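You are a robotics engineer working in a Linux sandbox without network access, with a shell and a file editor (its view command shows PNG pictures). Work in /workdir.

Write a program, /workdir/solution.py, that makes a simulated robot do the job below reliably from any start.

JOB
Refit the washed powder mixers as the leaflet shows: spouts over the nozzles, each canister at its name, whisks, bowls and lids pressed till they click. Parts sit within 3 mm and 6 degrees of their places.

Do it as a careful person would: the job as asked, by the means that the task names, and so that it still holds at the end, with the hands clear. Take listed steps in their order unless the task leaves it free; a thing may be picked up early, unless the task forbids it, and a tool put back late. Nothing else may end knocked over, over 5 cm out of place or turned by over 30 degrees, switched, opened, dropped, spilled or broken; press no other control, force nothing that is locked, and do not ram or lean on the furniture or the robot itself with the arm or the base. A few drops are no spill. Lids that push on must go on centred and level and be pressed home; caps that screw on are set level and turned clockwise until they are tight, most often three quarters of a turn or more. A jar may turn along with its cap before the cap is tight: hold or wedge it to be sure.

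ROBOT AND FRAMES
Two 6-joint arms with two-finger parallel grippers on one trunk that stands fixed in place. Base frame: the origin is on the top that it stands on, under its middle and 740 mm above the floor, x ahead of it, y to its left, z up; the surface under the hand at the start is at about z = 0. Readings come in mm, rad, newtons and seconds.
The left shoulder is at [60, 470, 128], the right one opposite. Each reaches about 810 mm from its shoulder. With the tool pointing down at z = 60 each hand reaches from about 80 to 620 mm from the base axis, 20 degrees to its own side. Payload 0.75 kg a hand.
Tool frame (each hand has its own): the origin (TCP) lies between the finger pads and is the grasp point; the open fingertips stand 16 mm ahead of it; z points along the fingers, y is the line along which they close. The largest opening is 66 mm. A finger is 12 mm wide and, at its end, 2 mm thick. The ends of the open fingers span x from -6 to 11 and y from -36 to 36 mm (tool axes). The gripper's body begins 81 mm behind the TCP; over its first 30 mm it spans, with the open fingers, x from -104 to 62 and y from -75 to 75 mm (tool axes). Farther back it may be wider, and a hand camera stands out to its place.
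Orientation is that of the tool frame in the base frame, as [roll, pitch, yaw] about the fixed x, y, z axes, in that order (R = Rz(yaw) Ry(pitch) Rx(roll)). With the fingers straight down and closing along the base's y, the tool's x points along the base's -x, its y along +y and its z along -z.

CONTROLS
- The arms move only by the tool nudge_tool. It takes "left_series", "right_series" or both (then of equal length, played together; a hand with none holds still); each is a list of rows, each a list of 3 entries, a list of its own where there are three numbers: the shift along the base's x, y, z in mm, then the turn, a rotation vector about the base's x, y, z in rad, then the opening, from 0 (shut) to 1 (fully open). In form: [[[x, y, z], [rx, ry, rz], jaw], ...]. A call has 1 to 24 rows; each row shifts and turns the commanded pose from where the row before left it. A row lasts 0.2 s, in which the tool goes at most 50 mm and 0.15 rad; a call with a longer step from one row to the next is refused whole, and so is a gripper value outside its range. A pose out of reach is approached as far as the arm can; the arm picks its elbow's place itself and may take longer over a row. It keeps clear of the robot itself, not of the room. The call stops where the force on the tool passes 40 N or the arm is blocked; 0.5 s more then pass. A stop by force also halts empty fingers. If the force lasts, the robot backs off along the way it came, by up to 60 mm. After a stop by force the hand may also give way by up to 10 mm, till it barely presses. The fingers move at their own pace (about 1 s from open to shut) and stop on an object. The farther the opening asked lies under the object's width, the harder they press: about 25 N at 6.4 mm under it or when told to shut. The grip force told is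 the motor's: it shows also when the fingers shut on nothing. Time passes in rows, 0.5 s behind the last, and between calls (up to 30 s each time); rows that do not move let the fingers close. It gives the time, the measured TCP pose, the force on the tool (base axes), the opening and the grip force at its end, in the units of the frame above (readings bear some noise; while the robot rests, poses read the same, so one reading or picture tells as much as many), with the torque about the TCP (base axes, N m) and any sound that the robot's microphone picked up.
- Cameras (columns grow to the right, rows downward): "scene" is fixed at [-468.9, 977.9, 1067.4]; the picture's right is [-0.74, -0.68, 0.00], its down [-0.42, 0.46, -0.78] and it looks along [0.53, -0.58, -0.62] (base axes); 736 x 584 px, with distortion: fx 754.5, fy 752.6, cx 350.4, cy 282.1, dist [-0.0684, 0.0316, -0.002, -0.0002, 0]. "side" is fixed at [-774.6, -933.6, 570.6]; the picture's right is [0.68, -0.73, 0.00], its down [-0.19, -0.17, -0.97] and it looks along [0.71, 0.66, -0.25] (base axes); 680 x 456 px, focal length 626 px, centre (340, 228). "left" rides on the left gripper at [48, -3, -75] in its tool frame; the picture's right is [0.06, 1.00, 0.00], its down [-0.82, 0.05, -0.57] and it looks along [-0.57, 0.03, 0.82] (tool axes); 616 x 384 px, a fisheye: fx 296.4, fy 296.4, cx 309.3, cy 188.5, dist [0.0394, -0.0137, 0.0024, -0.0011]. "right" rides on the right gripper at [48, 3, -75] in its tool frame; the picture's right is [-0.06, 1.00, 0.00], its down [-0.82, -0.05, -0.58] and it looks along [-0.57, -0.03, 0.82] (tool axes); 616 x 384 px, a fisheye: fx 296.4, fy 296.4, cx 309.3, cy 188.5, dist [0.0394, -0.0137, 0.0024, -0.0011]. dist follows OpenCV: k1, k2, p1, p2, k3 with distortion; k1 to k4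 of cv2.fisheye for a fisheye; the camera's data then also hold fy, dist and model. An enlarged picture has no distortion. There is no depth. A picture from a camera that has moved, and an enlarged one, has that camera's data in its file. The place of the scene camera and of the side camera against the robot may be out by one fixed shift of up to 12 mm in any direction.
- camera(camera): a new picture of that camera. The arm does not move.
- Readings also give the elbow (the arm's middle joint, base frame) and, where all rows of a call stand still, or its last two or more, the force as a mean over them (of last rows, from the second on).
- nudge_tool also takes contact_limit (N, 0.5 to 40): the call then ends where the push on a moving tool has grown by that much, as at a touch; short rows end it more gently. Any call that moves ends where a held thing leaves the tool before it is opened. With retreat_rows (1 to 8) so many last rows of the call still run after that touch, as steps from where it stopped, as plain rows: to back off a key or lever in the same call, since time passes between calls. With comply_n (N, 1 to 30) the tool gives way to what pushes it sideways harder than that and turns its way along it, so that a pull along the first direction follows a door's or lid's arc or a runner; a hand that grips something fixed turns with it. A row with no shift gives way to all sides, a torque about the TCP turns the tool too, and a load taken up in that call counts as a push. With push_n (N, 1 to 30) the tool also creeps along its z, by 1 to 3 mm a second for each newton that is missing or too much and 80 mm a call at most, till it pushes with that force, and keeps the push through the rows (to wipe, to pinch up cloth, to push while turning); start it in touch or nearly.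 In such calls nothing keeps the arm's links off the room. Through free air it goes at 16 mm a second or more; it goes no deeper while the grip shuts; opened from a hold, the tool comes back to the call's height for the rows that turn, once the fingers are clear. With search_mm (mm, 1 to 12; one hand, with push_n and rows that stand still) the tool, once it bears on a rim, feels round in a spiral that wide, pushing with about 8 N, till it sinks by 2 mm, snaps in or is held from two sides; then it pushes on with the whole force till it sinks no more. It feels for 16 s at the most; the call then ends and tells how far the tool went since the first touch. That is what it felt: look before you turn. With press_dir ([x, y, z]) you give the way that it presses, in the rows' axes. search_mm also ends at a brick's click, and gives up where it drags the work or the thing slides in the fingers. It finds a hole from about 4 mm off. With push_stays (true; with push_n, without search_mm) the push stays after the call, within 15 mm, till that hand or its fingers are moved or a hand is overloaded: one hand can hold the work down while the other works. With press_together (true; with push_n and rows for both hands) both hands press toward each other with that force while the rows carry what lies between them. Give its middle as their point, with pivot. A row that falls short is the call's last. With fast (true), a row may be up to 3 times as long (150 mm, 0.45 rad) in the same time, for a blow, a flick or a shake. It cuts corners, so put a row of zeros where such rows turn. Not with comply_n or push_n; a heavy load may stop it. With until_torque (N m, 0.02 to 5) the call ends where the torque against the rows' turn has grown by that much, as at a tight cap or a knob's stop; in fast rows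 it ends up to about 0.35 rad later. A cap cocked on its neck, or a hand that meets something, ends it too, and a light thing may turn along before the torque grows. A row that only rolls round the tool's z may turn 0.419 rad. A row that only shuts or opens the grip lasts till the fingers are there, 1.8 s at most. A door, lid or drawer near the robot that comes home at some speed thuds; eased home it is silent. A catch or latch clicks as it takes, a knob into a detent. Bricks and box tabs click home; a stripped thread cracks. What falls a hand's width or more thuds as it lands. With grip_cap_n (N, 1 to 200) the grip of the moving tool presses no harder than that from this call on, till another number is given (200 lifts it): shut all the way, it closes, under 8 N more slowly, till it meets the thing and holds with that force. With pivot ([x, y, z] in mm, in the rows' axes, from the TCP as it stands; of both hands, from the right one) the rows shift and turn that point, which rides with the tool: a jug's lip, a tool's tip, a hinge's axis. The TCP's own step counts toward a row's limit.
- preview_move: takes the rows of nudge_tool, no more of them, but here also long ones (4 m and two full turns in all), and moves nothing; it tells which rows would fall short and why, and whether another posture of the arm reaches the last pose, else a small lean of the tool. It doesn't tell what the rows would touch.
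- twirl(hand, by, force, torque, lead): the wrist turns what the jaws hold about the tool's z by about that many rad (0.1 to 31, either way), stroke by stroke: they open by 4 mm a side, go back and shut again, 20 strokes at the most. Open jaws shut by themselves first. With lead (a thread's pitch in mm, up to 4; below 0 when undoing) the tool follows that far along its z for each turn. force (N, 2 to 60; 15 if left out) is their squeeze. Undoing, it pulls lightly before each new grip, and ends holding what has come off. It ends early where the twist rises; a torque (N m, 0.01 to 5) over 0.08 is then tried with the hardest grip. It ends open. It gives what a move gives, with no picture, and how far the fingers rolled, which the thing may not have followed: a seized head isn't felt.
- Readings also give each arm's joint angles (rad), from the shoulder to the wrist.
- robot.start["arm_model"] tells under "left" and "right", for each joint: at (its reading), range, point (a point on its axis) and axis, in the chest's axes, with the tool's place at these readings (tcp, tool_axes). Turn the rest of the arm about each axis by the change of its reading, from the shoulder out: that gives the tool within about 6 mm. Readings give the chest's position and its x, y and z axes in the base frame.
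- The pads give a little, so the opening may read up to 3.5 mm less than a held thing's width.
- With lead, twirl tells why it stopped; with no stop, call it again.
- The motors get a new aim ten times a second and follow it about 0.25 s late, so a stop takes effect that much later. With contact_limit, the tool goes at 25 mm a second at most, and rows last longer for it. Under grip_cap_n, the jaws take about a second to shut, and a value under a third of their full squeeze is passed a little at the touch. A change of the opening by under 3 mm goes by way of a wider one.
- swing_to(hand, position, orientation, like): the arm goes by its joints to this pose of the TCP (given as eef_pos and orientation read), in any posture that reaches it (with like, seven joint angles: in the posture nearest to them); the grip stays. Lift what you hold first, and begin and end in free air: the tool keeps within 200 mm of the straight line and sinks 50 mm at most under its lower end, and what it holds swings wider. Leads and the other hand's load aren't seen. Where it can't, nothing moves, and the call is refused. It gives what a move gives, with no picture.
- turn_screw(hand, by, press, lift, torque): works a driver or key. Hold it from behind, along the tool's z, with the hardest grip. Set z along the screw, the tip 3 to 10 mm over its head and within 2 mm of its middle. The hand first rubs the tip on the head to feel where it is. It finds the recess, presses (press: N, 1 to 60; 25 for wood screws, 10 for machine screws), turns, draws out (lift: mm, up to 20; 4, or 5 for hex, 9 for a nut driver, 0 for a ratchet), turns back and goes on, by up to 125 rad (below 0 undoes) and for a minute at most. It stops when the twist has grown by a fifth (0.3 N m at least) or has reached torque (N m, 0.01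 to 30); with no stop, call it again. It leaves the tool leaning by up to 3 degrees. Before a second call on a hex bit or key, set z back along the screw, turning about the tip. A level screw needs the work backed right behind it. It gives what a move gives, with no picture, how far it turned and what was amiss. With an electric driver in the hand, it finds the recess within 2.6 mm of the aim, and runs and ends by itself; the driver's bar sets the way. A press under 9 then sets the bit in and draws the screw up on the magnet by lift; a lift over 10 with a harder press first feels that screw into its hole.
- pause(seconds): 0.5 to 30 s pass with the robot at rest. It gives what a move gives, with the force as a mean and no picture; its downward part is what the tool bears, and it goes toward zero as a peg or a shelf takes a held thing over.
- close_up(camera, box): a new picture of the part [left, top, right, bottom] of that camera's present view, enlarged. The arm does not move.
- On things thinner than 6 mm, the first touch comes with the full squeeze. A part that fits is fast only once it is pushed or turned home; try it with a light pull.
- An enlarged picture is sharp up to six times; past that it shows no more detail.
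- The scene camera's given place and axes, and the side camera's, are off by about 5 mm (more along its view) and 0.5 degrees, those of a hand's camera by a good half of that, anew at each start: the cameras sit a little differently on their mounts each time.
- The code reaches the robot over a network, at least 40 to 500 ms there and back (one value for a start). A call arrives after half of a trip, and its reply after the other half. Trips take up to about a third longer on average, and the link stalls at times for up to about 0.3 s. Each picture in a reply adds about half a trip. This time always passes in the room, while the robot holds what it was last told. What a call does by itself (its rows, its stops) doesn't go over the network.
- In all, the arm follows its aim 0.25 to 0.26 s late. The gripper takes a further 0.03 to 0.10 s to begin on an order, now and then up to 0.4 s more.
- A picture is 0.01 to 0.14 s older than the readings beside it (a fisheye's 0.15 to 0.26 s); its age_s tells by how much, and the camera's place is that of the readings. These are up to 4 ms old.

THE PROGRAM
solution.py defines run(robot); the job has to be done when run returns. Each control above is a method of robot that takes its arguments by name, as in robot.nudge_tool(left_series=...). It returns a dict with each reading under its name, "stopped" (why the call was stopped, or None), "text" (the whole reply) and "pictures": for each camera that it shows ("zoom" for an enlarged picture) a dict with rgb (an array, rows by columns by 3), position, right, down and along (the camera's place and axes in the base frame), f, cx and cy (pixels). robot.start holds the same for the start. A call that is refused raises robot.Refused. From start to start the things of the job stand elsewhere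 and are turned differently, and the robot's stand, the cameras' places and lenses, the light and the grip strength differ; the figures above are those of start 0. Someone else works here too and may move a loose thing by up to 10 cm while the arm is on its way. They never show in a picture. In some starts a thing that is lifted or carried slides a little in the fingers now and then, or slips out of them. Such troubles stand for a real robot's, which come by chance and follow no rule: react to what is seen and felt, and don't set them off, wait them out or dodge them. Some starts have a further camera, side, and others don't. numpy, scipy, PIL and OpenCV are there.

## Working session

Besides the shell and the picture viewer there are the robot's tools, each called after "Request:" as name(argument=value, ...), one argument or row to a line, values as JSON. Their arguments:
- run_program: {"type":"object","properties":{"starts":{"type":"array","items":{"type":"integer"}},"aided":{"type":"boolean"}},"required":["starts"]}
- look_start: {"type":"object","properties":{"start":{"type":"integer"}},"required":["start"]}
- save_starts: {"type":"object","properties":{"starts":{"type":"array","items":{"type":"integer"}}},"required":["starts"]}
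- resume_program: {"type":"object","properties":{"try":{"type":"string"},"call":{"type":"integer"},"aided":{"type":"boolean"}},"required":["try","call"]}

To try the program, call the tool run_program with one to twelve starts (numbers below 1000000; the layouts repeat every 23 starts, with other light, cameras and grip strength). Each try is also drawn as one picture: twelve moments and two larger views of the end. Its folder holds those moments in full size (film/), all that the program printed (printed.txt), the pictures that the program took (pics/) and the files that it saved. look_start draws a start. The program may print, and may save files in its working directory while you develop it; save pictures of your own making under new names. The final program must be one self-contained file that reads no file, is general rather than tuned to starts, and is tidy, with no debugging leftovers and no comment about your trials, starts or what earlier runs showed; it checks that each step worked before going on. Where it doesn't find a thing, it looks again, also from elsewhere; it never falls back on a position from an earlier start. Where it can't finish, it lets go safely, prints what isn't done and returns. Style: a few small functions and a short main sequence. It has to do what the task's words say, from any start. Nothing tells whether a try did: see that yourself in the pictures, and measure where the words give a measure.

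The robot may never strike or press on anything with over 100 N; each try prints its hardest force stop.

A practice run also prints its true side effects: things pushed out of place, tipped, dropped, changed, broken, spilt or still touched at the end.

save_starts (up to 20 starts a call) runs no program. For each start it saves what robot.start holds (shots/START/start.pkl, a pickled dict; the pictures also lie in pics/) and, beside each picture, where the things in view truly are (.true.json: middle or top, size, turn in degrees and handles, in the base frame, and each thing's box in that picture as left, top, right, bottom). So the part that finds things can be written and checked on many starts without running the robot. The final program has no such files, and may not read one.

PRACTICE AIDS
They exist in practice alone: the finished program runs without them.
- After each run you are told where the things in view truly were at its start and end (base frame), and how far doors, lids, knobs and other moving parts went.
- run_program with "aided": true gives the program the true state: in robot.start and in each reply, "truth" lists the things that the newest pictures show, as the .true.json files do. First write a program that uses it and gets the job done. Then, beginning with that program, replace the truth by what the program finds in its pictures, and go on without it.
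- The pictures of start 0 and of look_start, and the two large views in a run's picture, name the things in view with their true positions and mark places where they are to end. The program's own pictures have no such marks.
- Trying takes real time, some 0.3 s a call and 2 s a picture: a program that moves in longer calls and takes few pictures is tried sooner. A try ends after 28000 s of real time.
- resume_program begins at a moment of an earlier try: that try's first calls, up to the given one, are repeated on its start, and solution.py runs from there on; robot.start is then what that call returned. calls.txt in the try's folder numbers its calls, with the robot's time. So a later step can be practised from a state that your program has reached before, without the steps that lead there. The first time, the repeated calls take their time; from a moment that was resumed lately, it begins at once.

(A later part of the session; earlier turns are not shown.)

```bash
cd /workdir; grep -n "angle_between" dev/src/*.py dev/x_run.py | cut -c1-160; sed -n 596,1180p solution.py | head -c 29500
```

```text
dev/src/a_geom.py:104:def angle_between(a, b):
        pixels = lens.project(apply(inv(self.tool() @ self.mount), points)) if len(points) else np.array([(0, 0), lens.size])
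        low, high = np.maximum(pixels.min(0), 0), np.minimum(pixels.max(0), lens.size)
        if max(high - low) > 1.15 * lens.size[1]:
            view = View(self.robot.camera(camera=self.side)["pictures"][self.side])
        else:
            half = np.clip(max(high - low) / 2, 52, lens.size[1] / 2)
            middle = np.clip((low + high) / 2, half, lens.size - half)
            frame = np.rint(np.r_[middle - half, middle + half]).astype(int).tolist()
            view = View(self.robot.close_up(camera=self.side, box=frame)["pictures"]["zoom"])
        view.arm, view.joints, view.gap = self, self.joints(), self.read("finger_gap")
        view.camera, view.screens = self.tool() @ self.mount, fingers(view.gap).placed(inv(self.mount)).edgeless()
        return view


# ------------------------------------------------------------- calibration

def spread(mm, degrees):
    """A pose's covariance from its standard errors, each one number or three."""
    return np.diag(np.r_[np.ones(3) * mm, np.ones(3) * degrees * DEG] ** 2)


def lever(arm):
    """Carries a small step about one point to a point that lies by arm from it."""
    return np.block([[np.eye(3), -np.cross(np.eye(3), arm)], [np.zeros((3, 3)), np.eye(3)]])


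def both(R):
    return np.kron(np.eye(2), R)


def camera_doubt(view, T, mm, degrees):
    """The covariance that a doubt about the camera's place lays on a thing at T."""
    A = lever(T[:3, 3] - view.camera[:3, 3])
    return A @ spread(mm, degrees) @ A.T


def measure(view, shape, T, doubt, screens=NOTHING, **options):
    """fit_shape for a shape thought to be at T in the room; the screens are given in the room too."""
    eye = inv(view.camera)
    B = both(eye[:3, :3])
    fit = fit_shape(view, shape, eye @ T, B @ doubt @ B.T, view.screens + screens.placed(eye), **options)
    fit.seen, fit.T, fit.weight = fit.T, view.camera @ fit.T, B.T @ fit.weight @ B
    return fit


class Gauge:
    """Finds the machine's place and both arms' errors from the hand cameras' views of the machine."""

    ARM_DOUBT = np.r_[[0.04] * 6, 1e-6, 0.002, 0.007, 0.01, 0.01, 1e-6, [1.0] * 3, [0.005] * 3]
    MACHINE_DOUBT = np.array([100, 100, 0.3, 1e-4, 1e-4, 0.3])

    def __init__(self, arms, machine):
        self.arms, self.machine, self.sights = arms, machine, []
        self.prior = np.r_[self.ARM_DOUBT, self.ARM_DOUBT, self.MACHINE_DOUBT] ** -2
        self.covariance = np.diag(1 / self.prior)

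    def slopes(self, arm, q):
        """How the machine, as seen from these joint angles, parts from the model with each unknown."""
        tool, points, axes = linkage(q + arm.slack(q), arm.shoulder)
        joints = np.vstack([np.cross(axes, self.machine[:3, 3] - points).T, axes.T])
        J = np.hstack([np.zeros((6, 36)), -np.eye(6)])
        first = 18 * self.arms.index(arm)
        J[:, first:first + 18] = np.hstack([joints, joints * weight_torques(q),
                                            lever(self.machine[:3, 3] - tool[:3, 3]) @ both(tool[:3, :3])])
        return J

    def doubt(self, view):
        J = self.slopes(view.arm, view.joints)
        return J @ self.covariance @ J.T + camera_doubt(view, self.machine, 0.8, 0.15)

    def add(self, view, fit):
        doubt = np.linalg.inv(fit.weight + np.linalg.inv(spread(50, 20))) + camera_doubt(view, self.machine, 0.6, 0.1)
        self.sights.append((view.arm, view.joints, fit.seen, np.linalg.inv(doubt)))
        for robust in (len(self.sights) > 12, True, True):
            self.solve(robust)

    def solve(self, robust):
        H = np.diag(self.prior)
        g = -self.prior * np.r_[self.arms[0].errors, self.arms[1].errors, 0, 0, self.machine[2, 3], 0, 0, 0]
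        for arm, q, seen, weight in self.sights:
            miss, J = offset(self.machine, arm.tool_at(q) @ arm.mount @ seen), self.slopes(arm, q)
            weight = weight / (1 + robust * (miss @ weight @ miss) / 15)
            H, g = H + J.T @ weight @ J, g + J.T @ weight @ miss
        self.covariance = np.linalg.inv(H)
        step = self.covariance @ g
        self.arms[0].errors += step[:18]
        self.arms[1].errors += step[18:36]
        self.machine = moved(self.machine, step[36:])


# ------------------------------------------------------ obstacles and paths

def cuboid(x0, x1, y0, y1, z0, z1):
    return flat((x0 + x1) / 2, (y0 + y1) / 2, (z0 + z1) / 2), np.array([x1 - x0, y1 - y0, z1 - z0]) / 2, False


def cylinder(radius, z0, z1, x=0.0, y=0.0):
    return flat(x, y, (z0 + z1) / 2), np.array([radius, radius, (z1 - z0) / 2]), True


def set_at(T, solids):
    return [(T @ S, half, is_round) for S, half, is_round in solids]


MACHINE_SOLIDS = ([cuboid(-34.3, 39.6, -99.2, 99.2, 0, DECK), cuboid(39.6, 165.2, -99.2, 99.2, 0, TOWER),
                   cuboid(-67.8, -34.3, -79.6, 79.6, BRACKET - 4, BRACKET), cuboid(-36.5, 168, -117.4, 117.4, 0, 3.1)]
                  + [solid for y in LANES for solid in (cuboid(42, 162, y - 32.6, y + 32.6, 100, 148),
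                                                        cylinder(14.8, 40, 65, y=y), cylinder(3, 40, 76, y=y))])
TABLE_TOP = cuboid(-2000, 2000, -2000, 2000, -400, 0)
ROBOT_SOLIDS = ([cylinder(50, 0, 90), cylinder(70, 380, 600, -181)] + set_at(pose(rot(-20 * DEG * Y), (10, 0, 60)), [cylinder(22, 0, 450)])
                + [cylinder(radius, 0, top, 60, y) for y in (470, -470) for radius, top in ((132, 20), (115, 80), (62, 170))])


def clearances(balls, solids):
    """How far each ball (x, y, z, radius) stays from the solids, as far as that is under 50 mm."""
    x, y, z, radius = np.array(balls.reshape(-1, 4).T, np.float32, order="C")
    gaps, reach = np.full(len(x), 50.0), 50 + radius
    for T, half, is_round in solids:
        (cx, cy, cz), (ex, ey, ez) = np.float32([T[:3, 3], np.abs(T[:3, :3]) @ half])
        near = np.flatnonzero(np.maximum(np.maximum(np.abs(x - cx) - ex, np.abs(y - cy) - ey), z - (cz + ez)) < reach)
        local = np.abs(T[:3, :3].T @ [x[near] - cx, y[near] - cy, z[near] - cz])
        if is_round:
            local[0], local[1] = np.hypot(local[0], local[1]), 0
        beyond = local - half[:, None]
        gap = norm(np.maximum(beyond, 0), axis=0) + np.minimum(beyond.max(0), 0) - radius[near]
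        gaps[near] = np.minimum(gaps[near], gap)
    return gaps.reshape(balls.shape[:-1])


def hand_balls(gap):
    """Balls that cover the hand, in the tool's axes."""
    half = []
    for z in (15.9, 9, 1, -8, -18):
        u = (15.9 - z) / 67
        half += [(x, y, z, 4 * u) for x in np.linspace(-1.2 - 24 * u, 9 + 13 * u, 3) for y in (7 * u, 1.6 + 30 * u)]
    half += [(x, y, z, 12) for z, xs, ys in ((-33, (-11, 10), (14, 17)), (-50, (-17, 0, 19), (15, 25)), (-68, (-15, 15), (25,)))
             for x in xs for y in ys]
    half = np.array(half) + [0, gap / 2, 0, 0]
    body = [(x, y, -96, 17) for x in (-12, 14) for y in (-60, -36, -12, 12, 36, 60)]
    body += [(x, y, -87, 7) for x in (-20, 0, 20) for y in (-69, 69)]
    body += [(50, 0, -78, 17), (34, 0, -86, 14), (-48, 0, -116, 22), (-80, 8, -116, 33), (-80, -8, -116, 33),
             (0, 0, -125, 40), (0, 0, -160, 42), (0, 0, -200, 48)]
    return np.vstack([half, half * [1, -1, 1, 1], body])


def arm_clearance(arm, q, balls, solids):
    """The least clearance of the forearm and of the balls that ride on the tool, for each row of true joint angles."""
    T, points, _ = linkage(q, arm.shoulder)
    share = np.linspace(0.15, 0.8, 5)[:, None]
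    centres = np.concatenate([apply(T, balls[:, :3]), points[:, 2:3] * share + points[:, 3:4] * (1 - share)], 1)
    radii = np.broadcast_to(np.r_[balls[:, 3], [36] * 5][:, None], centres.shape[:2] + (1,))
    return clearances(np.concatenate([centres, radii], -1), solids + [TABLE_TOP]).min(1)


def joint_room(arm, q):
    """How far true joint angles stay from the joints' limits, a straight elbow and a straight wrist."""
    low, high = np.clip(arm.limits.T + arm.errors[:6] + [[0.06], [-0.06]], -2.9, 2.9)
    low[2], low[4] = CROOK + max(0, arm.errors[2]) + 0.3, 0.25
    return np.minimum(q - low, high - q).min(-1)


def hand_pose(point, heading, tilt, roll=0.0):
    """The tool leaning toward the heading; with no roll its camera rides behind it."""
    return pose(turn(2, heading) @ turn(1, np.pi - tilt) @ turn(2, roll), point)


def backed(T, up, back):
    """A tool pose (or many) raised by up and drawn back along its own axis."""
    return pose(T[..., :3, :3], T[..., :3, 3] + np.multiply.outer(up, Z) - np.expand_dims(back, -1) * T[..., :3, 2])


def home(arm):
    return hand_pose(arm.shoulder + [250, 0, 190], 0, 0.1)


def carried_balls(arm):
    balls = hand_balls(max(arm.jaw * FULL_GAP, arm.read("finger_gap")))
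    if arm.load:
        points = arm.load.kind.shape.edges[:, :3]
        points = apply(arm.load.in_hand, points[::len(points) // 60])
        balls = np.vstack([balls, np.c_[points, np.full(len(points), 2)]])
    return balls


def between(a, b):
    return np.linspace(a, b, 2 + int(norm((b - a) * LEVERS) / 14))


def spills(arm):
    return arm.load is not None and arm.load.kind in (MATCHA, COCOA)


def stepping_stones(arm, ends):
    """Joint angles to choose a way from: its two ends, places over them, and many more round the straight way."""
    chance = np.random.default_rng(0)
    over = [backed(T, *grid((0, 25, 60, 110, 170), (0, 30, 70)))[1:] for T in linkage(ends, arm.shoulder)[0]]
    q = ends[0] + chance.uniform(-0.1, 1.1, (1200, 1)) * (ends[1] - ends[0])
    q += chance.normal([0, -0.3, 0, 0, 0, 0], [0.35, 0.3, 0.4, 0.25, 0.35, 0.2], q.shape) * chance.uniform(0.2, 1.2, (len(q), 1))
    if spills(arm):
        T, points, _ = linkage(q, arm.shoulder)
        R = rot(1.8 * np.cross(T[:, :3, :3] @ arm.load.in_hand[:3, 2], unit(T[:, :3, :3] @ arm.load.in_hand[:3, 2] + Z))) @ T[:, :3, :3]
        q = joint_angles(pose(R, points[:, 3] + HAND * R[..., 2]), arm.shoulder)
    return np.vstack([ends, joint_angles(np.vstack(over), arm.shoulder), q])


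class Way:
    """A way for a hand and its load from one set of true joint angles to another."""

    def __init__(self, arm, ends, solids):
        self.arm, self.ends, self.solids, self.balls = arm, ends, solids, carried_balls(arm)
        self.end_gaps, self.end_room = arm_clearance(arm, ends, self.balls, solids), joint_room(arm, ends).min()

    def tolls(self, q):
        """1 in the open; more near things, near the joints' limits and with a load high up; inf where the arm must not be."""
        gaps, room = arm_clearance(self.arm, q, self.balls, self.solids), joint_room(self.arm, q)
        least = np.minimum(10, np.min(self.end_gaps - 1.5 + 0.03 * norm((q[:, None] - self.ends) * LEVERS, axis=2), 1))
        tolls = 1 + (np.maximum(0, 35 - gaps) / 10) ** 2 + (np.maximum(0, 0.25 - room) / 0.1) ** 2
        if self.arm.load:
            T = linkage(q, self.arm.shoulder)[0] @ self.arm.load.in_hand
            tolls += (T[:, 2, 3] / 140) ** 2 + spills(self.arm) * ((1 - T[:, 2, 2]) / 0.025) ** 2
        return np.where((gaps > least) & (room > min(0.04, self.end_room - 0.01)), tolls, np.inf)

    def costs(self, starts, goals):
        """What it costs to go straight by the joints from each start to its goal."""
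        legs = [between(a, b) for a, b in zip(starts, goals)]
        tolls = np.split(self.tolls(np.vstack(legs)), np.cumsum([len(leg) for leg in legs[:-1]], dtype=int))
        return np.array([toll.mean() for toll in tolls]) * (norm((goals - starts) * LEVERS, axis=1) + 1)

    def cheapest(self, stones, costs):
        """The cheapest chain of stones from the first to the second; the costs are guesses till they are checked."""
        checked = np.zeros(costs.shape, bool)
        for _ in range(400):
            totals, before = dijkstra(costs, indices=0, return_predecessors=True)
            if np.isinf(totals[1]):
                break
            chain = [1]
            while chain[0]:
                chain.insert(0, before[chain[0]])
            legs = [(a, b) for a, b in zip(chain, chain[1:]) if not checked[a, b]]
            if not legs:
                return stones[chain]
            a, b = np.transpose(legs)
            costs[a, b] = costs[b, a] = self.costs(stones[a], stones[b])
            checked[a, b] = checked[b, a] = True
        self.arm.shunned.append(self.ends[1])
        raise Trouble("no clear way for the hand")

    def tautened(self, corners):
        """The way with each corner drawn toward its neighbours, or downward, as far as that makes it cheaper."""
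        corners = np.vstack([corners[:1]] + [np.linspace(a, b, 3)[1:] for a, b in zip(corners, corners[1:])])
        for n in list(range(1, len(corners) - 1)) * 3:
            before, here, after = corners[n - 1:n + 2]
            lower = joint_angles(backed(linkage(here, self.arm.shoulder)[0], np.array([-12, -35]), np.zeros(2)), self.arm.shoulder)
            tries = np.vstack([np.linspace(here, (before + after) / 2, 3), lower])
            corners[n] = tries[np.argmin(self.costs(0 * tries + before, tries) + self.costs(tries, 0 * tries + after))]
        return corners

    def find(self):
        """The corners of the way."""
        if self.costs(self.ends[:1], self.ends[1:])[0] < 1.3 * norm((self.ends[1] - self.ends[0]) * LEVERS) + 60:
            return self.ends
        stones = stepping_stones(self.arm, self.ends)
        tolls = self.tolls(stones)
        keep = np.union1d([0, 1], np.flatnonzero(np.isfinite(tolls))[:350])
        stones, tolls = stones[keep], np.minimum(tolls[keep], 30)
        lengths = norm((stones[:, None] - stones) * LEVERS, axis=2) + 1
        near = lengths.argsort(1).argsort(1) < np.where(keep < 2, 70, 20)[:, None]
        corners = self.cheapest(stones, np.where(near | near.T, lengths * (tolls[:, None] + tolls) / 2 + 15, np.inf))
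        corners = np.vstack([corners[0], corners[-1], corners[1:-1]])
        corners = self.cheapest(corners, norm((corners[:, None] - corners) * LEVERS, axis=2) + 1)
        return self.tautened(corners) if self.arm.load else corners


def travel(arm, T, solids):
    """Take the hand and its load to T; where the arm falls short, go on by a new way."""
    for _ in range(3):
        way = Way(arm, np.array([arm.true_joints(), joint_angles(T, arm.shoulder)]), solids)
        corners = way.find()
        path = np.vstack([between(a, b)[1:] for a, b in zip(corners, corners[1:])])
        pace = (0.8 if arm.load else 1.0) / np.minimum(way.tolls(path), 9) ** 0.25
        stopped = arm.follow([arm.joints_for(U) for U in linkage(path, arm.shoulder)[0]], pace)
        if not stopped:
            return
        if "short by" not in stopped:
            break
    raise Trouble(f"the hand was stopped on its way: {stopped}")


# ------------------------------------------------------- getting the bearings

def find_mount(arm):
    """Find where the camera truly sits on the hand, from how it sees the fingers."""
    view = arm.look(apply(arm.tool(), grid((-10, 10), (-45, 45), (-10, 20)).T))
    for along in range(-16, 17, 4):
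        fit = fit_shape(view, fingers(view.gap), shifted(inv(arm.stated_mount), along * Z), spread(3.5, 0.3), reach=40)
        if fit.support > arm.mount_support:
            arm.mount, arm.mount_support = inv(fit.T), fit.support


def sight_machine(view, gauge, screens=NOTHING):
    """Measure the machine in a view, from where the gauge expects it."""
    doubt = gauge.doubt(view)
    reach = 3 * np.sqrt(np.trace(doubt[:3, :3])) * view.focal[0] / norm(gauge.machine[:3, 3] - view.camera[:3, 3])
    return measure(view, MACHINE, gauge.machine, 2 * doubt, screens, reach=int(np.clip(reach, 8, 60)), stages=(9, 5, 3, 3))


def search_machine(view):
    """The best of many tries to lay the machine on a picture, anywhere between the arms."""
    fits = []
    for x, y, yaw in itertools.product((230, 310, 390), (-80, 0, 80), (-0.1, 0.1)):
        T = flat(x, y, 0, yaw)
        fits.append(measure(view, MACHINE, T, spread((40, 40, 1), (0.1, 0.1, 6)) + camera_doubt(view, T, 8, 2.5),
                            reach=45, stages=(12, 8, 5)))
    best = max(fits, key=lambda fit: fit.support * np.sqrt(fit.count))
    return measure(view, MACHINE, best.T, spread(10, 2), stages=(6, 4, 3))


# ------------------------------------------------------------ kinds of parts

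ROUND, FINELY = np.arange(0, 360, 15), np.arange(0, 360, 7.5)


def either(first, last, step=10):
    """Angles from first to last, and their negatives."""
    return np.unique(np.outer(range(first, last + 1, step), (1, -1)))


def grip(height, floor, width, headings=ROUND, leans=either(0, 60), x=0, side=0, tips=0, twists=0, bite=14, dislike=0):
    """The ways to take a part at one height, where it has that width, with the fingertips no lower than the floor
    and at most a bite past that spot.  The fingers may come askew by a tip or a twist, which the part follows as they
    shut.  Leans of over 60 degrees are for a part that has fallen over."""
    return grid(height, floor, width, headings, leans, x, side, tips, twists, bite, dislike)


class Grasps:
    """Tool poses, in a part's axes, that grip it; they are reached along the fingers, or steeply from above."""

    def __init__(self, grips, turns, steeps):
        rows = np.hstack(grips)
        height, floor, self.width, heading, lean, x, side, tip, twist, bite, dislike = np.tile(rows, len(steeps))
        self.steep = np.repeat(steeps, rows.shape[1])
        slant = np.where(np.abs(lean) > 60, np.abs(lean) / 10 - 3, (lean / 35) ** 2 + (np.maximum(0, lean - 15) / 25) ** 2)
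        self.dislike = dislike + slant + (twist / 20) ** 2
        self.family = np.unique(np.c_[x, lean, heading % (360 // turns)], axis=0, return_inverse=True)[1].ravel()
        lean, tip = lean * DEG, tip * DEG
        depth = height - floor - 5 * np.abs(np.sin(lean)) - self.width / 2 * np.abs(np.sin(tip))
        bite = np.minimum(depth / np.maximum(np.cos(lean), 0.01), bite)
        spot = flat(x, 0, height, heading * DEG) @ flat(0, side)
        hand = pose(turn(1, np.pi - lean)) @ flat(-3.5, 0, bite - 15.9)
        self.held, self.open = spot @ hand, spot @ pose(turn(2, twist * DEG) @ turn(0, tip)) @ hand


class Kind:
    """What is known of a thing: its colour, looks and bulk, how many turns leave it the same, and how it may be
    found at the start if not upright on the table."""

    def __init__(self, name, colour, shape, solids, turns, rests=()):
        self.name, self.colour, self.shape, self.solids, self.turns = name, colour, shape, solids, turns
        self.rests, self.size = [np.eye(4), *rests], np.ptp(shape.edges[:, :2], axis=0)
        self.known_by(shape, shape, turns)

    def known_by(self, coloured, body, body_turns, spout=None, jogs=np.eye(4)[None]):
        """The faces that show its colour; its body, which so many turns leave the same but for the spout;
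        and the steps by which its colour alone may misplace it."""
        self.specks, self.body, self.body_turns, self.spout, self.jogs = coloured.specks(60), body, body_turns, spout, jogs
        return self

    def seated(self, x, z, depth, over=0.0, caught=2.6, clicks=False):
        """Its seat in a lane, how deep it goes into that, from what height it has to come down,
        and how high over the seat it must stop to count as caught on a rim."""
        self.seat, self.depth, self.hover = (x, z), depth, max(over, depth) + 16
        self.caught, self.clicks = caught, clicks
        return self

    def gripped(self, *grips, squeeze=25.0):
        """The grips that can seat it."""
        self.grasps, self.squeeze = Grasps(grips, self.turns, (0,)), squeeze
        return self

    def rescued(self, *grips, pitches):
        """The grips that only serve to get it out of a tight spot or to stand it up, and how far from upright
        it may then be let go (degrees, the best first)."""
        self.rough, self.pitches = Grasps(grips, self.turns, (0, 1)), pitches
        return self


def lying(degrees, middle, height):
    """A part tipped over by so many degrees, with the point that far up its axis at that height."""
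    return pose(rot(Y * degrees * DEG), Z * height) @ flat(0, 0, -middle)


def tipped(shape, degrees, heading=0.0):
    """A shape on the table's origin, tipped over so that its side at that heading comes up."""
    R = turn(1, -degrees * DEG) @ turn(2, -heading)
    points = shape.edges[:, :3] @ R.T
    return pose(R, -points.min(0) - np.ptp(points, axis=0) * [0.5, 0.5, 0])


def canister(name, colour):
    return (Kind(name, colour, CANISTER_SHAPE, [cuboid(-55.1, 55.1, -27.9, 27.9, 0, 100), cuboid(-106, -55, -9.2, 9.2, 5, 32)], 1)
            .known_by(walls(-55.1, 55.1, -27.9, 27.9, 0, 35, 0.1), box(-55.1, 55.1, -27.9, 27.9, 0, 100), 2, CHUTE,
                      flat(*grid((0, 18, -18), 0, 0, either(0, 36, 12) * DEG)))
            .seated(BAY_X, TOWER, 7.9)
            .gripped(grip(86, 70, 55.8, (0, 180), x=-8), grip(86, 70, 55.8, (0, 180), x=(-25, 10), dislike=1.5))
            .rescued(grip(86, 70, 55.8, (0, 180), SLANTS, x=(-8, -25, 10)),
                     grip(101, 87, 2.7, (90, 270), either(35, 50, 5), side=(53.7, -53.7), bite=20, dislike=3),
                     grip(14, 0, 55.8, (0, 180), either(110, 170), x=(-8, 20)), pitches=(0, 12, 90, 180)))


SLANTS = either(0, 55, 5)
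SEAL = (Kind("seal", "red", SEAL_SHAPE, [cylinder(20, 0, 9)], 24).seated(0, DECK, 10.3, 21)
        .gripped(grip(6, 1.5, 40), squeeze=6)
        .rescued(grip(6, 1.5, 4.7, FINELY, SLANTS, side=(17.7, -17.7), tips=either(0, 10)), pitches=(0, 30, 60)))
WHISK = (Kind("whisk", "white", WHISK_SHAPE, [cylinder(14, 0, 8), cylinder(6.5, 0, 26)], 24)
         .seated(0, 66.3, 9.5, caught=6.5, clicks=True).gripped(grip(19, 10, 13))
         .rescued(grip(20, 11, 13, FINELY, SLANTS, tips=either(0, 20)), grip(18, 0, 13, ROUND, either(60, 110), bite=5),
                  pitches=(0, 20, 40, 110)))
NOZZLE = (Kind("nozzle", "amber", NOZZLE_SHAPE, [cylinder(7.5, 0, 22), cylinder(11.6, 21.6, 34)], 24,
               [lying(79.5, 17, 10.4), flat(0, 0, 8), lying(64, 17, 14)])
          .seated(HOLE_X, BRACKET - 21.6, 21.6).gripped(grip(29, 23.5, 23.1))
          .rescued(grip(28, 21.5, 23.1, FINELY, either(0, 110), bite=6.5), grip(8, 0, 15, ROUND, either(120, 170), bite=6.5),
                   pitches=(0, 80, 110, 180)))
BOWL = (Kind("bowl", "grey", CUP + SPOUT, [cylinder(24.1, 0, 40), cylinder(29, 36, 62), cuboid(-57, -20, -5, 5, 7, 28)], 1)
        .known_by(lathe([(28, 50), (28, 62), (26, 62), (26, 50)]), CUP, 36, SPOUT)
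        .seated(0, DECK, 10.3, 36.4, caught=4.5, clicks=True).gripped(grip(55, 46, 58))
        .rescued(grip(55, 47, 3.7, ROUND, SLANTS, side=(27.1, -27.1)), grip(54, 0, 58, ROUND, either(40, 110), bite=9),
                 grip(9, 0, 48.2, np.r_[-45:46:15, 135:226:15], either(120, 170), bite=9), pitches=(0, 15, 84, 110, 180)))
TRAP = (Kind("steam trap", "black", TRAP_SHAPE, [cylinder(29, 0, 20)], 24).seated(0, DECK + 54, 8).gripped(grip(14.5, 9, 58))
        .rescued(grip(13.5, 5, 12.2, FINELY, SLANTS, side=(22.9, -22.9), tips=either(0, 30)),
                 grip(12, 0, 58, ROUND, either(70, 170), bite=5), pitches=(0, 25, 50, 65, 75, 180)))
MATCHA, COCOA = canister("matcha canister", "green"), canister("cocoa canister", "brown")
LID = (Kind("lid", "black", LID_SHAPE, [cuboid(-55.5, 55.5, -28.3, 28.3, 0, 13.1), cuboid(-25, 25, -6.6, 6.6, 0, 27.6)], 2)
       .seated(BAY_X, TOWER + 93.2, 6.8, caught=3.8, clicks=True)
       .gripped(grip(22, 15, 13.2, (0, 180)), grip(22, 15, 50, (90, 270), dislike=1.5))
       .rescued(grip(22, 15, 13.2, (0, 180), SLANTS, (0, -15, 15), tips=either(0, 10), twists=either(0, 30)),
                grip(10, -20, 56.5, (0, 180), either(70, 170), tips=either(0, 30), twists=either(0, 30), bite=4),
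                pitches=(0, 25, 50, 65, 75, 180)))
STAND = Kind("nozzle stand", "blue", STAND_SHAPE,
             [cuboid(-50, 50, -25, 25, 0, 8), cylinder(11.5, 0, 22, 26), cylinder(11.5, 0, 22, -26)], 2)
LEAFLET = Kind("leaflet", "white", LEAFLET_SHAPE,
               [cuboid(0, 97, -212, 212, 0, 265)] + set_at(pose(rot(20 * DEG * Y), (-96.5, 0, 0)), [cuboid(-2, 90, -212, 212, 0, 283)]), 1)
LEAFLET.specks = np.array([(-96.5 + z * 0.364, y, z) for y in range(-203, 204, 14) for z in (6, 16)])
LEAFLET.jogs = flat(0, either(0, 120, 20))


class Thing:
    """A part or a bystander.  bound is the lane that it is meant for, lane the one in which it is seated;
    in_hand and width are set while it is held."""

    def __init__(self, kind, T):
        self.kind, self.T = kind, T
        self.bound = self.lane = self.in_hand = self.width = None


# ---------------------------------------------------------- choosing grasps

RETREAT = (25, 35)


def turned_ways(T, turns):
    return T @ flat(0, 0, 0, np.arange(turns) * 2 * np.pi / turns)


def opening(width):
    return np.minimum(FULL_GAP, width + 18)


def tool_costs(arm, tools, widths, way, solids):
    """How awkward each tool pose is, with its way in and out as (up, back) pairs; inf if it cannot be.
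    At the pose itself the fingertips may come as near to things as they have to."""
    q = [joint_angles(backed(tools, *step), arm.shoulder) for step in [(0, 0)] + way]
    room, widths = np.min([joint_room(arm, angles) for angles in q], 0), np.broadcast_to(widths, len(tools))
    clear = np.where(room > 0, 30.0, -1.0)
    for (step, angles), width in itertools.product(enumerate(q), set(widths)):
        rows, balls = np.nonzero((clear > 0) & (widths == width))[0], hand_balls(opening(width))
        if len(rows):
            clear[rows] = np.minimum(clear[rows], arm_clearance(arm, angles[rows], balls[balls[:, 2] < (99 if step else -25)], solids))
    strain = (np.maximum(0, 0.3 - room) / 0.15) ** 2 + 0.1 * q[0][:, 3] ** 2 + 0.03 * q[0][:, 5] ** 2
    strain += (tools[:, 2, 3] < 60) * (tools[:, 2, 1] / 0.26) ** 2
    for bad in arm.shunned:
        strain += 4 * np.exp(-(norm((np.array(q) - bad) * LEVERS, axis=2).min(0) / 80) ** 2)
    return np.where(clear > 1, strain + (np.maximum(0, 10 - clear) / 2.5) ** 2, np.inf)


def approach(steep, distance):
    return 3 + distance / 30 + 0.6 * steep * distance, (1 - steep) * distance


def lift(steep, T):
    """Straight up out of a socket; from the table, the way that the hand came."""
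    return (32, 0) if T[2, 3] > 4 and T[2, 2] > 0.9 else (14 + 20 * steep, 22 * (1 - steep))


def pick_costs(arm, grasps, part, solids):
    tools = part.T @ grasps.open
    way = [(8, 0), approach(grasps.steep, 20), approach(grasps.steep, 60), lift(grasps.steep, part.T)]
    tips = apply(tools, [(-1.2, 0, 15.9), (9, 0, 15.9)])[..., 2].min(1) - np.abs(tools[:, 2, 1]) * opening(grasps.width) / 2
    ground = apply(part.T, part.kind.shape.edges[:, :3])[:, 2].min()
    return np.where(tips > ground - 0.5, grasps.dislike + tool_costs(arm, tools, grasps.width, way, solids), np.inf)


def place_way(hover):
    return [(8, 0), (hover, 0), RETREAT]


@functools.lru_cache()
def blindness(arm):
    """For each grasp of a bowl, a cost for how little of the spout the hand's camera then sees."""
    jaws = fingers(58).placed(inv(arm.mount))
    counts = [len(seen_edges(arm.lens, SPOUT, T, jaws + CUP.placed(T))) for T in inv(BOWL.grasps.held @ arm.mount)]
    return (np.maximum(0, 30 - np.array(counts)) / 9) ** 2


def place_costs(arm, kind, T, solids):
    """For each grasp, the least cost among those that the part's symmetry makes equal to it."""
    grasps = kind.grasps
    least = np.full(len(grasps.held), np.inf)
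    np.minimum.at(least, grasps.family, tool_costs(arm, T @ grasps.held, grasps.width, place_way(kind.hover), solids))
    return least[grasps.family] + (blindness(arm) if kind is BOWL else 0)


class Pick:
    """The cheapest in a table of costs, which has a row for each arm and a column for each grasp.
    If it is direct, the hand can take the part straight to its seat."""

    def __init__(self, bench, part, grasps, costs, direct=False):
        arm, n = np.unravel_index(np.argmin(costs), np.shape(costs))
        self.part, self.arm, self.cost, self.direct = part, bench.arms[arm], np.min(costs), direct
        self.held, self.open, self.width, self.steep = grasps.held[n], grasps.open[n], grasps.width[n], grasps.steep[n]


def plan_pick(bench, part, seat):
    """How to pick a part up: so that it can go to the seat, unless that is much the harder way."""
    kind, solids = part.kind, bench.solids(part)
    picks = np.array([pick_costs(arm, kind.grasps, part, solids) for arm in bench.arms])
    easiest = Pick(bench, part, kind.grasps, picks)
    if easiest.cost > 5:
        rough = Pick(bench, part, kind.rough, [3 + pick_costs(arm, kind.rough, part, solids) for arm in bench.arms])
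        easiest = min(easiest, rough, key=lambda pick: pick.cost)
    if seat is None:
        return easiest
    direct = Pick(bench, part, kind.grasps, picks + [place_costs(arm, kind, seat, solids) for arm in bench.arms], True)
    return direct if direct.cost < easiest.cost + 4 else easiest


def stopover_costs(bench, arm, seat, places):
    """For each place (24 headings at each spot), what it costs to set the load down there and take it on to the seat."""
    part, kind, grasps, solids = arm.load, arm.load.kind, arm.load.kind.grasps, bench.solids()
    rim = kind.shape.edges[::len(kind.shape.edges) // 40, :3]
    room = clearances(np.insert(apply(places, r
```

```bash
cd /workdir; sed -n 1181,1600p solution.py | head -c 29500
```

```text
    """All that the program knows of the table."""

    def __init__(self, robot):
        self.arms = [Arm(robot, side) for side in ("left", "right")]
        self.gauge, self.wall, self.area, self.things, self.lost = None, None, None, [], {}

    def standing(self, without=None):
        return [thing for thing in self.things if thing is not without and thing.in_hand is None]

    def seated_bulk(self, without=None):
        return [thing for thing in self.standing(without) if thing.lane and thing.kind not in (SEAL, WHISK, NOZZLE)]

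    def loose(self, kind):
        return [thing for thing in self.things if thing.kind is kind and thing.lane is None]

    def lose(self, part):
        """Forget where a part is, but for where to look first."""
        self.things.remove(part)
        self.lost[part.kind] = [self.ground(part.T[None, :3, 3])[0]] + self.lost.get(part.kind, [])[:2]

    def is_seated(self, kind, lane):
        return any(thing.kind is kind and thing.lane == lane for thing in self.things)

    def seat(self, kind, lane):
        return self.gauge.machine @ flat(kind.seat[0], lane, kind.seat[1])

    def solids(self, without=None):
        if self.wall is None:
            return ROBOT_SOLIDS + UNSEEN
        return (ROBOT_SOLIDS + [self.wall] + set_at(self.gauge.machine, MACHINE_SOLIDS)
                + [solid for thing in self.standing(without) for solid in set_at(thing.T, thing.kind.solids)])

    def ground(self, places):
        """The places, set down on the table, the machine or the larger parts on it."""
        places = places * [1.0, 1, 0]
        tops = [solid for thing in self.seated_bulk() for solid in set_at(thing.T, thing.kind.solids)]
        for T, half, is_round in set_at(self.gauge.machine, MACHINE_SOLIDS[:2]) + tops:
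            over = clearances(np.insert(places * [1, 1, 0] + T[2, 3] * Z, 3, 0, axis=-1), [(T, half, is_round)]) < 0
            places[..., 2] = np.maximum(places[..., 2], over * (T[2, 3] + half[2]))
        return places

    def screens(self, near, without=None):
        """The machine and the things that may hide something at that place."""
        return sum((thing.kind.shape.edgeless().placed(thing.T) for thing in self.standing(without)
                    if norm(thing.T[:2, 3] - near[:2, 3]) < 170), MACHINE.edgeless().placed(self.gauge.machine))

    def landmark(self, without=None):
        """The shape of the machine with the larger parts that it has on by now."""
        return sum((thing.kind.shape.placed(inv(self.gauge.machine) @ thing.T) for thing in self.seated_bulk(without)), MACHINE)

    def nearest_arm(self, place):
        return min(self.arms, key=lambda arm: norm(arm.shoulder - place))

    def clear_for(self, arm):
        """Send the other arm home."""
        for other in self.arms:
            if other is not arm and norm(other.tool()[:3, 3] - home(other)[:3, 3]) > 40:
                travel(other, home(other), self.solids())


def around(T, kind, margin):
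    points = kind.shape.edges[:, :3]
    return apply(T, list(itertools.product(*zip(points.min(0) - margin, points.max(0) + margin))))


def pixels_for(view, T, mm):
    return int(mm * view.focal[0] / norm(T[:3, 3] - view.camera[:3, 3]))


# ----------------------------------------------------------- finding things

STOCK = (LEAFLET, MATCHA, COCOA, LID, LID, TRAP, TRAP, BOWL, BOWL, NOZZLE, NOZZLE, STAND, SEAL, SEAL, WHISK, WHISK)
CELL = 4
TABLE = np.mgrid[-80:860:CELL, -680:680:CELL, :1].astype(float)[..., 0].transpose(1, 2, 0)


def covered(view, shape):
    """The pixels that a shape, given in the room, covers."""
    corners = apply(inv(view.camera), shape.triangles)
    share = np.linspace(0, 1, 5, endpoint=False)[:, None]
    rims = (corners[:, :, None] * (1 - share) + np.roll(corners, -1, 1)[:, :, None] * share).reshape(-1, 15, 3)
    mask = np.zeros(view.rgb.shape[:2], np.uint8)
    for rim in view.project(rims[(rims[..., 2] > 0).any(1)]):
        cv2.fillPoly(mask, [np.rint(rim).astype(np.int32)], 1)
    return cv2.dilate(mask, np.ones((5, 5))) > 0


def explain(view, thing):
    view.blank |= covered(view, (thing.kind.body + thing.kind.shape).placed(thing.T))


def pixels_at(view, points):
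    """The rows and columns at which a view shows points of the room; outside it, its blank corner."""
    pixels = view.project(apply(inv(view.camera), points))
    pixels = np.rint(pixels * view.holds(pixels)[..., None]).astype(int)
    return pixels[..., 1], pixels[..., 0]


def sort_colours(view, machine, on_deck=False):
    """Tell each pixel's colour, as against that of the table.  Blank pixels tell nothing:
    they show the hand, or the machine, on which only red and amber can be made out, and white on its deck."""
    rows, columns = np.indices(view.rgb.shape[:2])
    beyond = np.hypot(columns - view.centre[0], rows - view.centre[1]) > view.focal[0]
    beyond |= covered(view, view.screens.placed(view.camera))
    view.blank = beyond | covered(view, MACHINE.placed(machine))
    tones = np.log(view.rgb + 6.0)
    warm = (tones[..., 0] - tones[..., 2] > 0.12) & ~view.blank
    at = pixels_at(view, TABLE[30:170:4, 40:-40:4])
    tones -= np.median(tones[at][warm[at]], 0) if warm[at].any() else (5, 4.9, 4.7)
    light, red, blue = tones.mean(2), tones[..., 0] - tones[..., 1], tones[..., 2] - tones[..., 1]
    grey = (blue - red > 0.15) & (blue - red < 0.5) & (blue > 0.06)
    view.colours = {"table": (np.abs(red) < 0.08) & (np.abs(blue) < 0.09),
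                    "red": (red > 0.33) & (blue > -0.3), "amber": (blue < -0.22) & (red > -0.08),
                    "brown": (red > 0.08) & (red < 0.45) & (blue > -0.3) & (light < -0.12),
                    "green": (red < -0.15) & (blue < 0.05), "blue": blue - red > 0.55,
                    "white": grey & (light > 0.05), "grey": grey & (light > -0.95), "black": grey & (light < -0.2)}
    vivid = (view.colours["red"] | view.colours["amber"]) & (light > -0.7)
    if on_deck:
        deck = covered(view, box(-30, 36, -95, 95, DECK, DECK + 1).placed(machine))
        view.colours["grey"] &= view.colours["white"] | ~deck
        vivid |= deck
    view.blank &= ~vivid | beyond


def agreement(views, colour, points, doubt=0.2):
    """For each point, the share of the views that show the colour there; doubt counts as so many views that do not."""
    hits, seen = 0, doubt
    for view in views:
        at = pixels_at(view, points)
        hits, seen = hits + (view.colours[colour][at] & ~view.blank[at]), seen + ~view.blank[at]
    return hits / seen


def table_top(views):
    """The cells of TABLE that lie on the table."""
    bare = cv2.morphologyEx(np.uint8(agreement(views, "table", TABLE) > 0.5), cv2.MORPH_OPEN, np.ones((5, 5)))
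    outline = max(cv2.findContours(bare, cv2.RETR_EXTERNAL, cv2.CHAIN_APPROX_SIMPLE)[0], key=cv2.contourArea)
    return cv2.fillConvexPoly(0 * bare, cv2.convexHull(outline), 1) > 0


def stencil(kind, rest):
    """Points that should show a thing's colour and points beside it that should not, with their weights."""
    inner = apply(rest, kind.specks)
    outer = grid(range(-240, 240, 4), range(-240, 240, 4), [0], [0]).T + np.r_[inner.mean(0), 0]
    outer = outer[np.abs(clearances(outer, set_at(rest, kind.solids)) - 9.5) < 3.5, :3]
    outer = outer[norm(outer[:, None, :2] - inner[:, :2], axis=2).min(1) < 28]
    outer = outer[np.linspace(0, len(outer) - 1, 40).astype(int)]
    return np.vstack([inner, outer]), np.r_[np.full(len(inner), 1 / len(inner)), np.full(40, -0.7 / 40)]


def peaks(heat, least, count):
    """The highest few peaks of a map."""
    spots = np.argwhere((heat == cv2.dilate(heat, np.ones((11, 11)))) & (heat > max(least, 0.4 * heat.max())))
    return sorted(map(tuple, spots), key=lambda spot: -heat[spot])[:count]


def likely_places(share, area, points, weights, yaws, count=5):
    """The few (x, y, yaw) at which the stencil suits a map of TABLE best."""
    half = int(norm(points[:, :2], axis=1).max() / CELL) + 2
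    heats = []
    for yaw in yaws:
        kernel = np.zeros((2 * half + 1,) * 2, np.float32)
        np.add.at(kernel, tuple(np.rint(apply(flat(0, 0, 0, yaw), points)[:, :2] / CELL).astype(int).T + half), weights)
        heats.append(cv2.filter2D(share, -1, kernel) * area)
    return [np.r_[TABLE[spot][:2], yaws[np.argmax([h[spot] for h in heats])]] for spot in peaks(np.max(heats, 0), 0.05, count)]


def laid_by_colour(views, colour, points, weights, place, yaws):
    """The pose near a place (x, y, yaw) at which the stencil suits all the views best, and how well."""
    near = grid(*[range(-2, 3)] * 3).T / [1, 1, max(30, norm(points[:, :2], axis=1).max())]
    for changes in (3 * near, yaws[:, None] * Z, 3 * near, 1.5 * near):
        tries = place + changes
        poses = flat(tries[:, 0], tries[:, 1], 0, tries[:, 2])
        scores = agreement(views, colour, apply(poses, points)) ** 2 @ weights
        place = tries[scores.argmax()]
    return poses[scores.argmax()], scores.max()


def laid_by_edges(bench, views, kind, T, afloat=0):
    """T made finer by the edges in the best views, and how well those bear it out.
    The part is taken to rest as at T, unless it is afloat by so many mm."""
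    def worth(view):
        return np.mean(~view.blank[pixels_at(view, apply(T, kind.specks))]) ** 2 / norm(T[:3, 3] - view.camera[:3, 3])

    screens = bench.screens(T)
    mm = 2 + kind.size.max() / 40
    doubt = spread((mm, mm, max(2, afloat)), (0.5, 0.5, 6) if upright(T) and not afloat else 8)
    count, least = (6, 0.1) if kind is LEAFLET else (3, 0.4)
    fits = [measure(view, kind.shape, T, doubt, screens, reach=pixels_for(view, T, 1.5 * mm) + 1, stages=(5, 3, 3))
            for view in sorted(views, key=worth)[-count:] if worth(view) > least * max(map(worth, views))]
    weights = [np.linalg.inv(np.linalg.inv(fit.weight + 1e-4 * np.eye(6)) + spread(1.5, 0.4)) for fit in fits]
    step = np.linalg.solve(sum(weights) + np.linalg.inv(doubt), sum(w @ offset(fit.T, T) for w, fit in zip(weights, fits)) + STILL)
    return moved(T, step), sum(fit.support * fit.count for fit in fits) / (10 + sum(fit.count for fit in fits))


def with_spout(bench, views, kind, T):
    """T turned so that the spout lies where the views show its colour and its edges beside the body."""
    ways, votes, screens = turned_ways(T, kind.body_turns), 0, bench.screens(T) + kind.body.edgeless().placed(T)
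    for view in views:
        at = pixels_at(view, apply(ways, kind.spout.specks(30)))
        votes += np.sum((view.colours[kind.colour][at] - 0.35) * ~(view.blank | covered(view, kind.body.placed(T)))[at], 1)
        if norm(view.camera[:3, 3] - T[:3, 3]) < 300:
            fits = [measure(view, kind.spout, way, spread(1.5, 2), screens, stages=(8, 4)) for way in ways]
            votes += np.array([(fit.support - 0.45) * fit.count for fit in fits])
    return laid_by_edges(bench, views, kind, ways[votes.argmax()])[0]


def find(bench, views, kind):
    """The likeliest thing of that kind among what the views show and nothing else explains, or None."""
    share = np.float32(agreement(views, kind.colour, TABLE + Z * kind.specks[:, 2].mean()) ** 2)
    best, best_score = None, 0.08
    for rest in kind.rests:
        points, weights = stencil(kind, rest)
        yaws = np.arange(0, 360 / (kind.body_turns if upright(rest) else 1), 10 if kind.size.max() < 300 else 3) * DEG
        for place in likely_places(share, bench.area, points, weights, yaws):
            near = [view for view in views if not view.blank[pixels_at(view, apply(flat(*place[:2], 0, place[2]), points))].all()]
            T, suits = laid_by_colour(near, kind.colour, points, weights, place, yaws)
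            if 0.9 * suits > best_score:
                T, support = max((laid_by_edges(bench, near, kind, U) for U in T @ kind.jogs @ rest), key=lambda pair: pair[1])
                T, support = laid_by_edges(bench, near, kind, T) if len(kind.jogs) > 1 else (T, support)
                if support > 0.3 and suits * support > best_score:
                    best, best_score = Thing(kind, T), suits * support
    if best:
        best.T = with_spout(bench, views, kind, best.T) if kind.spout else best.T
        for view in views:
            explain(view, best)
    return best


def blots(bench, views, kind, count, odds=1.0):
    """The likeliest places, on the table or the machine, where the views show the kind's colour and nothing explains it."""
    ground, size = bench.ground(TABLE), np.sqrt(kind.size.prod())
    share = np.max([agreement(views, kind.colour, ground + Z * size * level, 0.6) ** 3 for level in (0.15, 0.5)], 0)
    inner, outer = (cv2.GaussianBlur(np.float32(share * bench.area if k < 0.5 else share), (0, 0), k * size / CELL) for k in (0.35, 0.9))
    spots = peaks(odds * (inner - 1.5 * outer), 0.006, count)
    return [ground[spot] for spot in spots]


def any_way(bench, views, kind, place):
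    """The pose of a part that lies near a place in whatever way, and how well the edges in close views bear it out."""
    size = kind.size.max()
    view = max(views, key=lambda view: np.mean(~view.blank[pixels_at(view, place + size / 3 * grid(*[(-1, 0, 1)] * 3).T)]))
    screens, reach = bench.screens(flat(*place)), pixels_for(view, flat(*place), 6 + size / 3)
    ways = [flat(*place, yaw * DEG) @ tipped(kind.body, pitch, heading * DEG) for heading in range(0, 360 // kind.body_turns, 90)
            for pitch in range(0, 91 if kind is SEAL else 181, 18) for yaw in range(0, 360, 18)]
    fits = [measure(view, kind.shape, T, spread((size / 3, size / 3, 6), 8), screens, reach=reach, stages=(10, 6)) for T in ways]
    found = []
    for fit in sorted(fits, key=lambda fit: fit.support)[-16:]:
        T = laid_by_edges(bench, views, kind, fit.T, 6)[0]
        found.append(laid_by_edges(bench, views, kind, T, 3))
    return max(found, key=lambda pair: pair[1])


def off(solids):
    """The cells of TABLE that these solids leave free."""
    return clearances(np.dstack([TABLE + 15 * Z, 0 * TABLE[..., 0]]), solids) > 8


def matcha_lane(bench, views):
    """The lane whose name plates are green, like the matcha canister's."""
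    plates = [apply(bench.gauge.machine, grid(range(94, 112, 2), range(int(y) - 20, int(y) + 21, 2), [TOWER]).T) for y in LANES]
    green = [sum(view.colours["green"][pixels_at(view, plate)].sum() for view in views) for plate in plates]
    if max(green) < 2 * min(green) + 20:
        raise Trouble("the name plates cannot be told apart")
    return LANES[np.argmax(green)]


def take_stock(bench, views):
    """Note the table's extent and everything on it, and tell which lane is named MATCHA."""
    top = table_top(views)
    bench.wall = cuboid(TABLE[top][:, 0].max(), 1500, -1000, 1000, 0, 1000)
    bench.area = (cv2.erode(np.uint8(top), np.ones((13, 13))) > 0) & off(ROBOT_SOLIDS) & (TABLE[..., 0] > -30)
    for kind in STOCK:
        thing = find(bench, views, kind)
        bench.things += [thing] if thing else []
        if thing and kind is LEAFLET:
            bench.area &= off(set_at(thing.T, kind.solids))
    return matcha_lane(bench, views)


# ---------------------------------------------------------- looking around

# Where the left hand's camera looks, which way and from how far; the right one does the mirror image.
SURVEY = [((340, 0, 80), (0.45, -0.45, -0.77), 400), ((330, 0, 80), (0.1, -0.6, -0.8), 310), ((330, 0, 80), (0.6, -0.1, -0.8), 310),
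          ((150, 90, 0), -Z, 370), ((170, 300, 0), -Z, 370), ((400, 400, 0), -Z, 420), ((510, 130, 0), -Z, 420)]


def viewpoint(arm, target, direction, distance, solids):
    """A tool pose from which the camera sees the target, as nearly along that direction as the arm allows."""
    aim = inv(arm.mount @ pose(rot(0.2 * X), (0, 0, 0)) @ flat(0, 0, distance))
    slant, heading, spin = grid((0, 15, 30, 45), range(0, 360, 30), range(0, 360, 30)) * DEG
    ways = hand_pose(target, heading, slant, heading + spin) @ aim
    astray = np.arccos(np.clip(unit(target - (ways @ arm.mount)[:, :3, 3]) @ unit(direction), -1, 1))
    costs = tool_costs(arm, ways, FULL_GAP, [(-25, 0)], solids) + (astray / 0.25) ** 2
    if np.isinf(costs.min()):
        raise Trouble("no place to look from")
    return ways[costs.argmin()]


def calibrate_on(bench, view):
    if bench.gauge is None:
        fit = search_machine(view)
        if fit.support > 0.5:
            bench.gauge = Gauge(bench.arms, flat(*fit.T[:2, 3], 0, yaw_of(fit.T)))
    else:
        fit = sight_machine(view, bench.gauge)
    if fit.support > 0.5 and fit.count > 150:
        bench.gauge.add(view, fit)


def tour(bench, arm):
    """Views of the whole of an arm's half of the table, one by one."""
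    mirror, solids = np.array([1, np.sign(arm.shoulder[1]), 1]), bench.solids() + UNSEEN
    bench.clear_for(arm)
    for target, direction, distance in SURVEY:
        travel(arm, viewpoint(arm, target * mirror, direction * mirror, distance, solids), solids)
        yield


def survey(bench):
    """Look the table over with both hands, and learn on the way where the machine stands and how the arms err."""
    views = []
    for arm in bench.arms:
        for _ in tour(bench, arm):
            if arm.mount_support < 0.8:
                find_mount(arm)
            views.append(arm.look())
            calibrate_on(bench, views[-1])
    if bench.gauge is None:
        raise Trouble("the machine was not found")
    for view in views:
        view.camera = view.arm.tool_at(view.joints) @ view.arm.mount
        sort_colours(view, bench.gauge.machine)
    return views


def glance(bench, arm, kind, points=()):
    """A view in which to seek a part of that kind; all known things are blank in it,
    but for red and amber, which only seals and nozzles show."""
    view = arm.look(points)
    sort_colours(view, bench.gauge.machine, kind in (WHISK, BOWL))
    telling = ~view.blank & view.colours[kind.colour] & (kind in (SEAL, NOZZLE))
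    view.blank |= covered(view, ROBOT_SHAPE)
    for thing in sorted(bench.standing(), key=lambda thing: thing.kind is kind):
        explain(view, thing)
        view.blank &= ~telling | (thing.kind is kind)
    return view


def look_round(bench, kind, place, distance, points=()):
    """Views of a place from several sides."""
    arm = bench.nearest_arm(place)
    solids = bench.solids() + [cylinder(distance - 120, 0, place[2] + 110, *place[:2])]
    bench.clear_for(arm)
    for heading in (0, 2, 4):
        travel(arm, viewpoint(arm, place, (0.45 * np.cos(heading), 0.45 * np.sin(heading), -1), distance, solids), solids)
        yield glance(bench, arm, kind, points)


def examine(bench, kind, place):
    """The part of that kind that lies near a place, or None."""
    corners = place + (20 + 0.7 * kind.size.max()) * grid((-1, 1), (-1, 1), (0, 0.6)).T
    views = list(look_round(bench, kind, place, 270, corners))
    T, support = any_way(bench, views, kind, place)
    T = with_spout(bench, views, kind, T) if kind.spout else T
    points = apply(T, kind.shape.edges[:, :3])
    gap = clearances(np.insert(points, 3, 0, axis=1), bench.solids() + [TABLE_TOP]).min()
    height = points[:, 2].min() - bench.ground(points.mean(0)[None])[0, 2]
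    coloured = np.mean([view.colours[kind.colour][pixels_at(view, apply(T, kind.specks))] for view in views])
    least = 0.42 if kind in (MATCHA, COCOA) else 0.57
    return Thing(kind, T) if support > least and coloured > 0.1 and abs(gap) < 10 and height < 40 else None


def hiding_places(bench, kind):
    """Where a missing part may be: round the places where it was last, on the machine there, or anywhere on the table."""
    for last in bench.lost.get(kind, []):
        nearness = 1 / (1 + (norm(TABLE[..., :2] - last[:2], axis=2) / 200) ** 2)
        yield from blots(bench, list(look_round(bench, kind, last, 340)), kind, 2, nearness)
        if last[2] > 0:
            yield last
    yield from blots(bench, [glance(bench, arm, kind) for arm in bench.arms for _ in tour(bench, arm)], kind, 3)


def look_for(bench, kind):
    for place in hiding_places(bench, kind):
        part = examine(bench, kind, place)
        if part:
            bench.things.append(part)
            return part
    raise Trouble(f"a {kind.name} cannot be found")


# ------------------------------------------------------- picking and placing

def headed(view, kind, T, screens=NOTHING):
    """T, and whether the picture allows it.  A bowl's round body tells nothing of its heading,
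    so that is taken from the spout alone, where enough of it is in sight."""
    if kind is not BOWL:
        return T, True
    screens, B = screens + CUP.edgeless().placed(T), both(T[:3, :3])
    fits = [measure(view, SPOUT, T @ flat(0, 0, 0, yaw * DEG), B @ spread(0.2, (0.3, 0.3, 3)) @ B.T, screens, stages=(6, 4, 3))
            for yaw in sorted(either(0, 24, 4), key=abs)]
    spout = max(fits, key=lambda fit: fit.support * (fit.count > 18))
    if fits[0].count > 18 and spout.support > 0.6:
        return T @ flat(0, 0, 0, yaw_of(inv(T) @ spout.T)), True
    return T, fits[0].count < 24


def see(bench, arm, part, mm):
    """Measure a standing part that is known to so many mm; if it is not there, it is lost."""
    view = arm.look(around(part.T, part.kind, 2 * mm + 6))
    doubt, screens = spread((mm, mm, 2.5), (0.7, 0.7, 4) if upright(part.T) else 4), bench.screens(part.T, part)
    fit = max((measure(view, part.kind.shape, part.T, doubt, screens, reach=pixels_for(view, part.T, reach), stages=(12, 6, 4))
               for reach in (mm, 2.5 * mm)), key=lambda fit: fit.support)
    T, likely = headed(view, part.kind, fit.T, screens)
    if fit.support < 0.45 or not likely:
        bench.lose(part)
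        raise Trouble(f"the {part.kind.name} is not where it was")
    part.T = T
```

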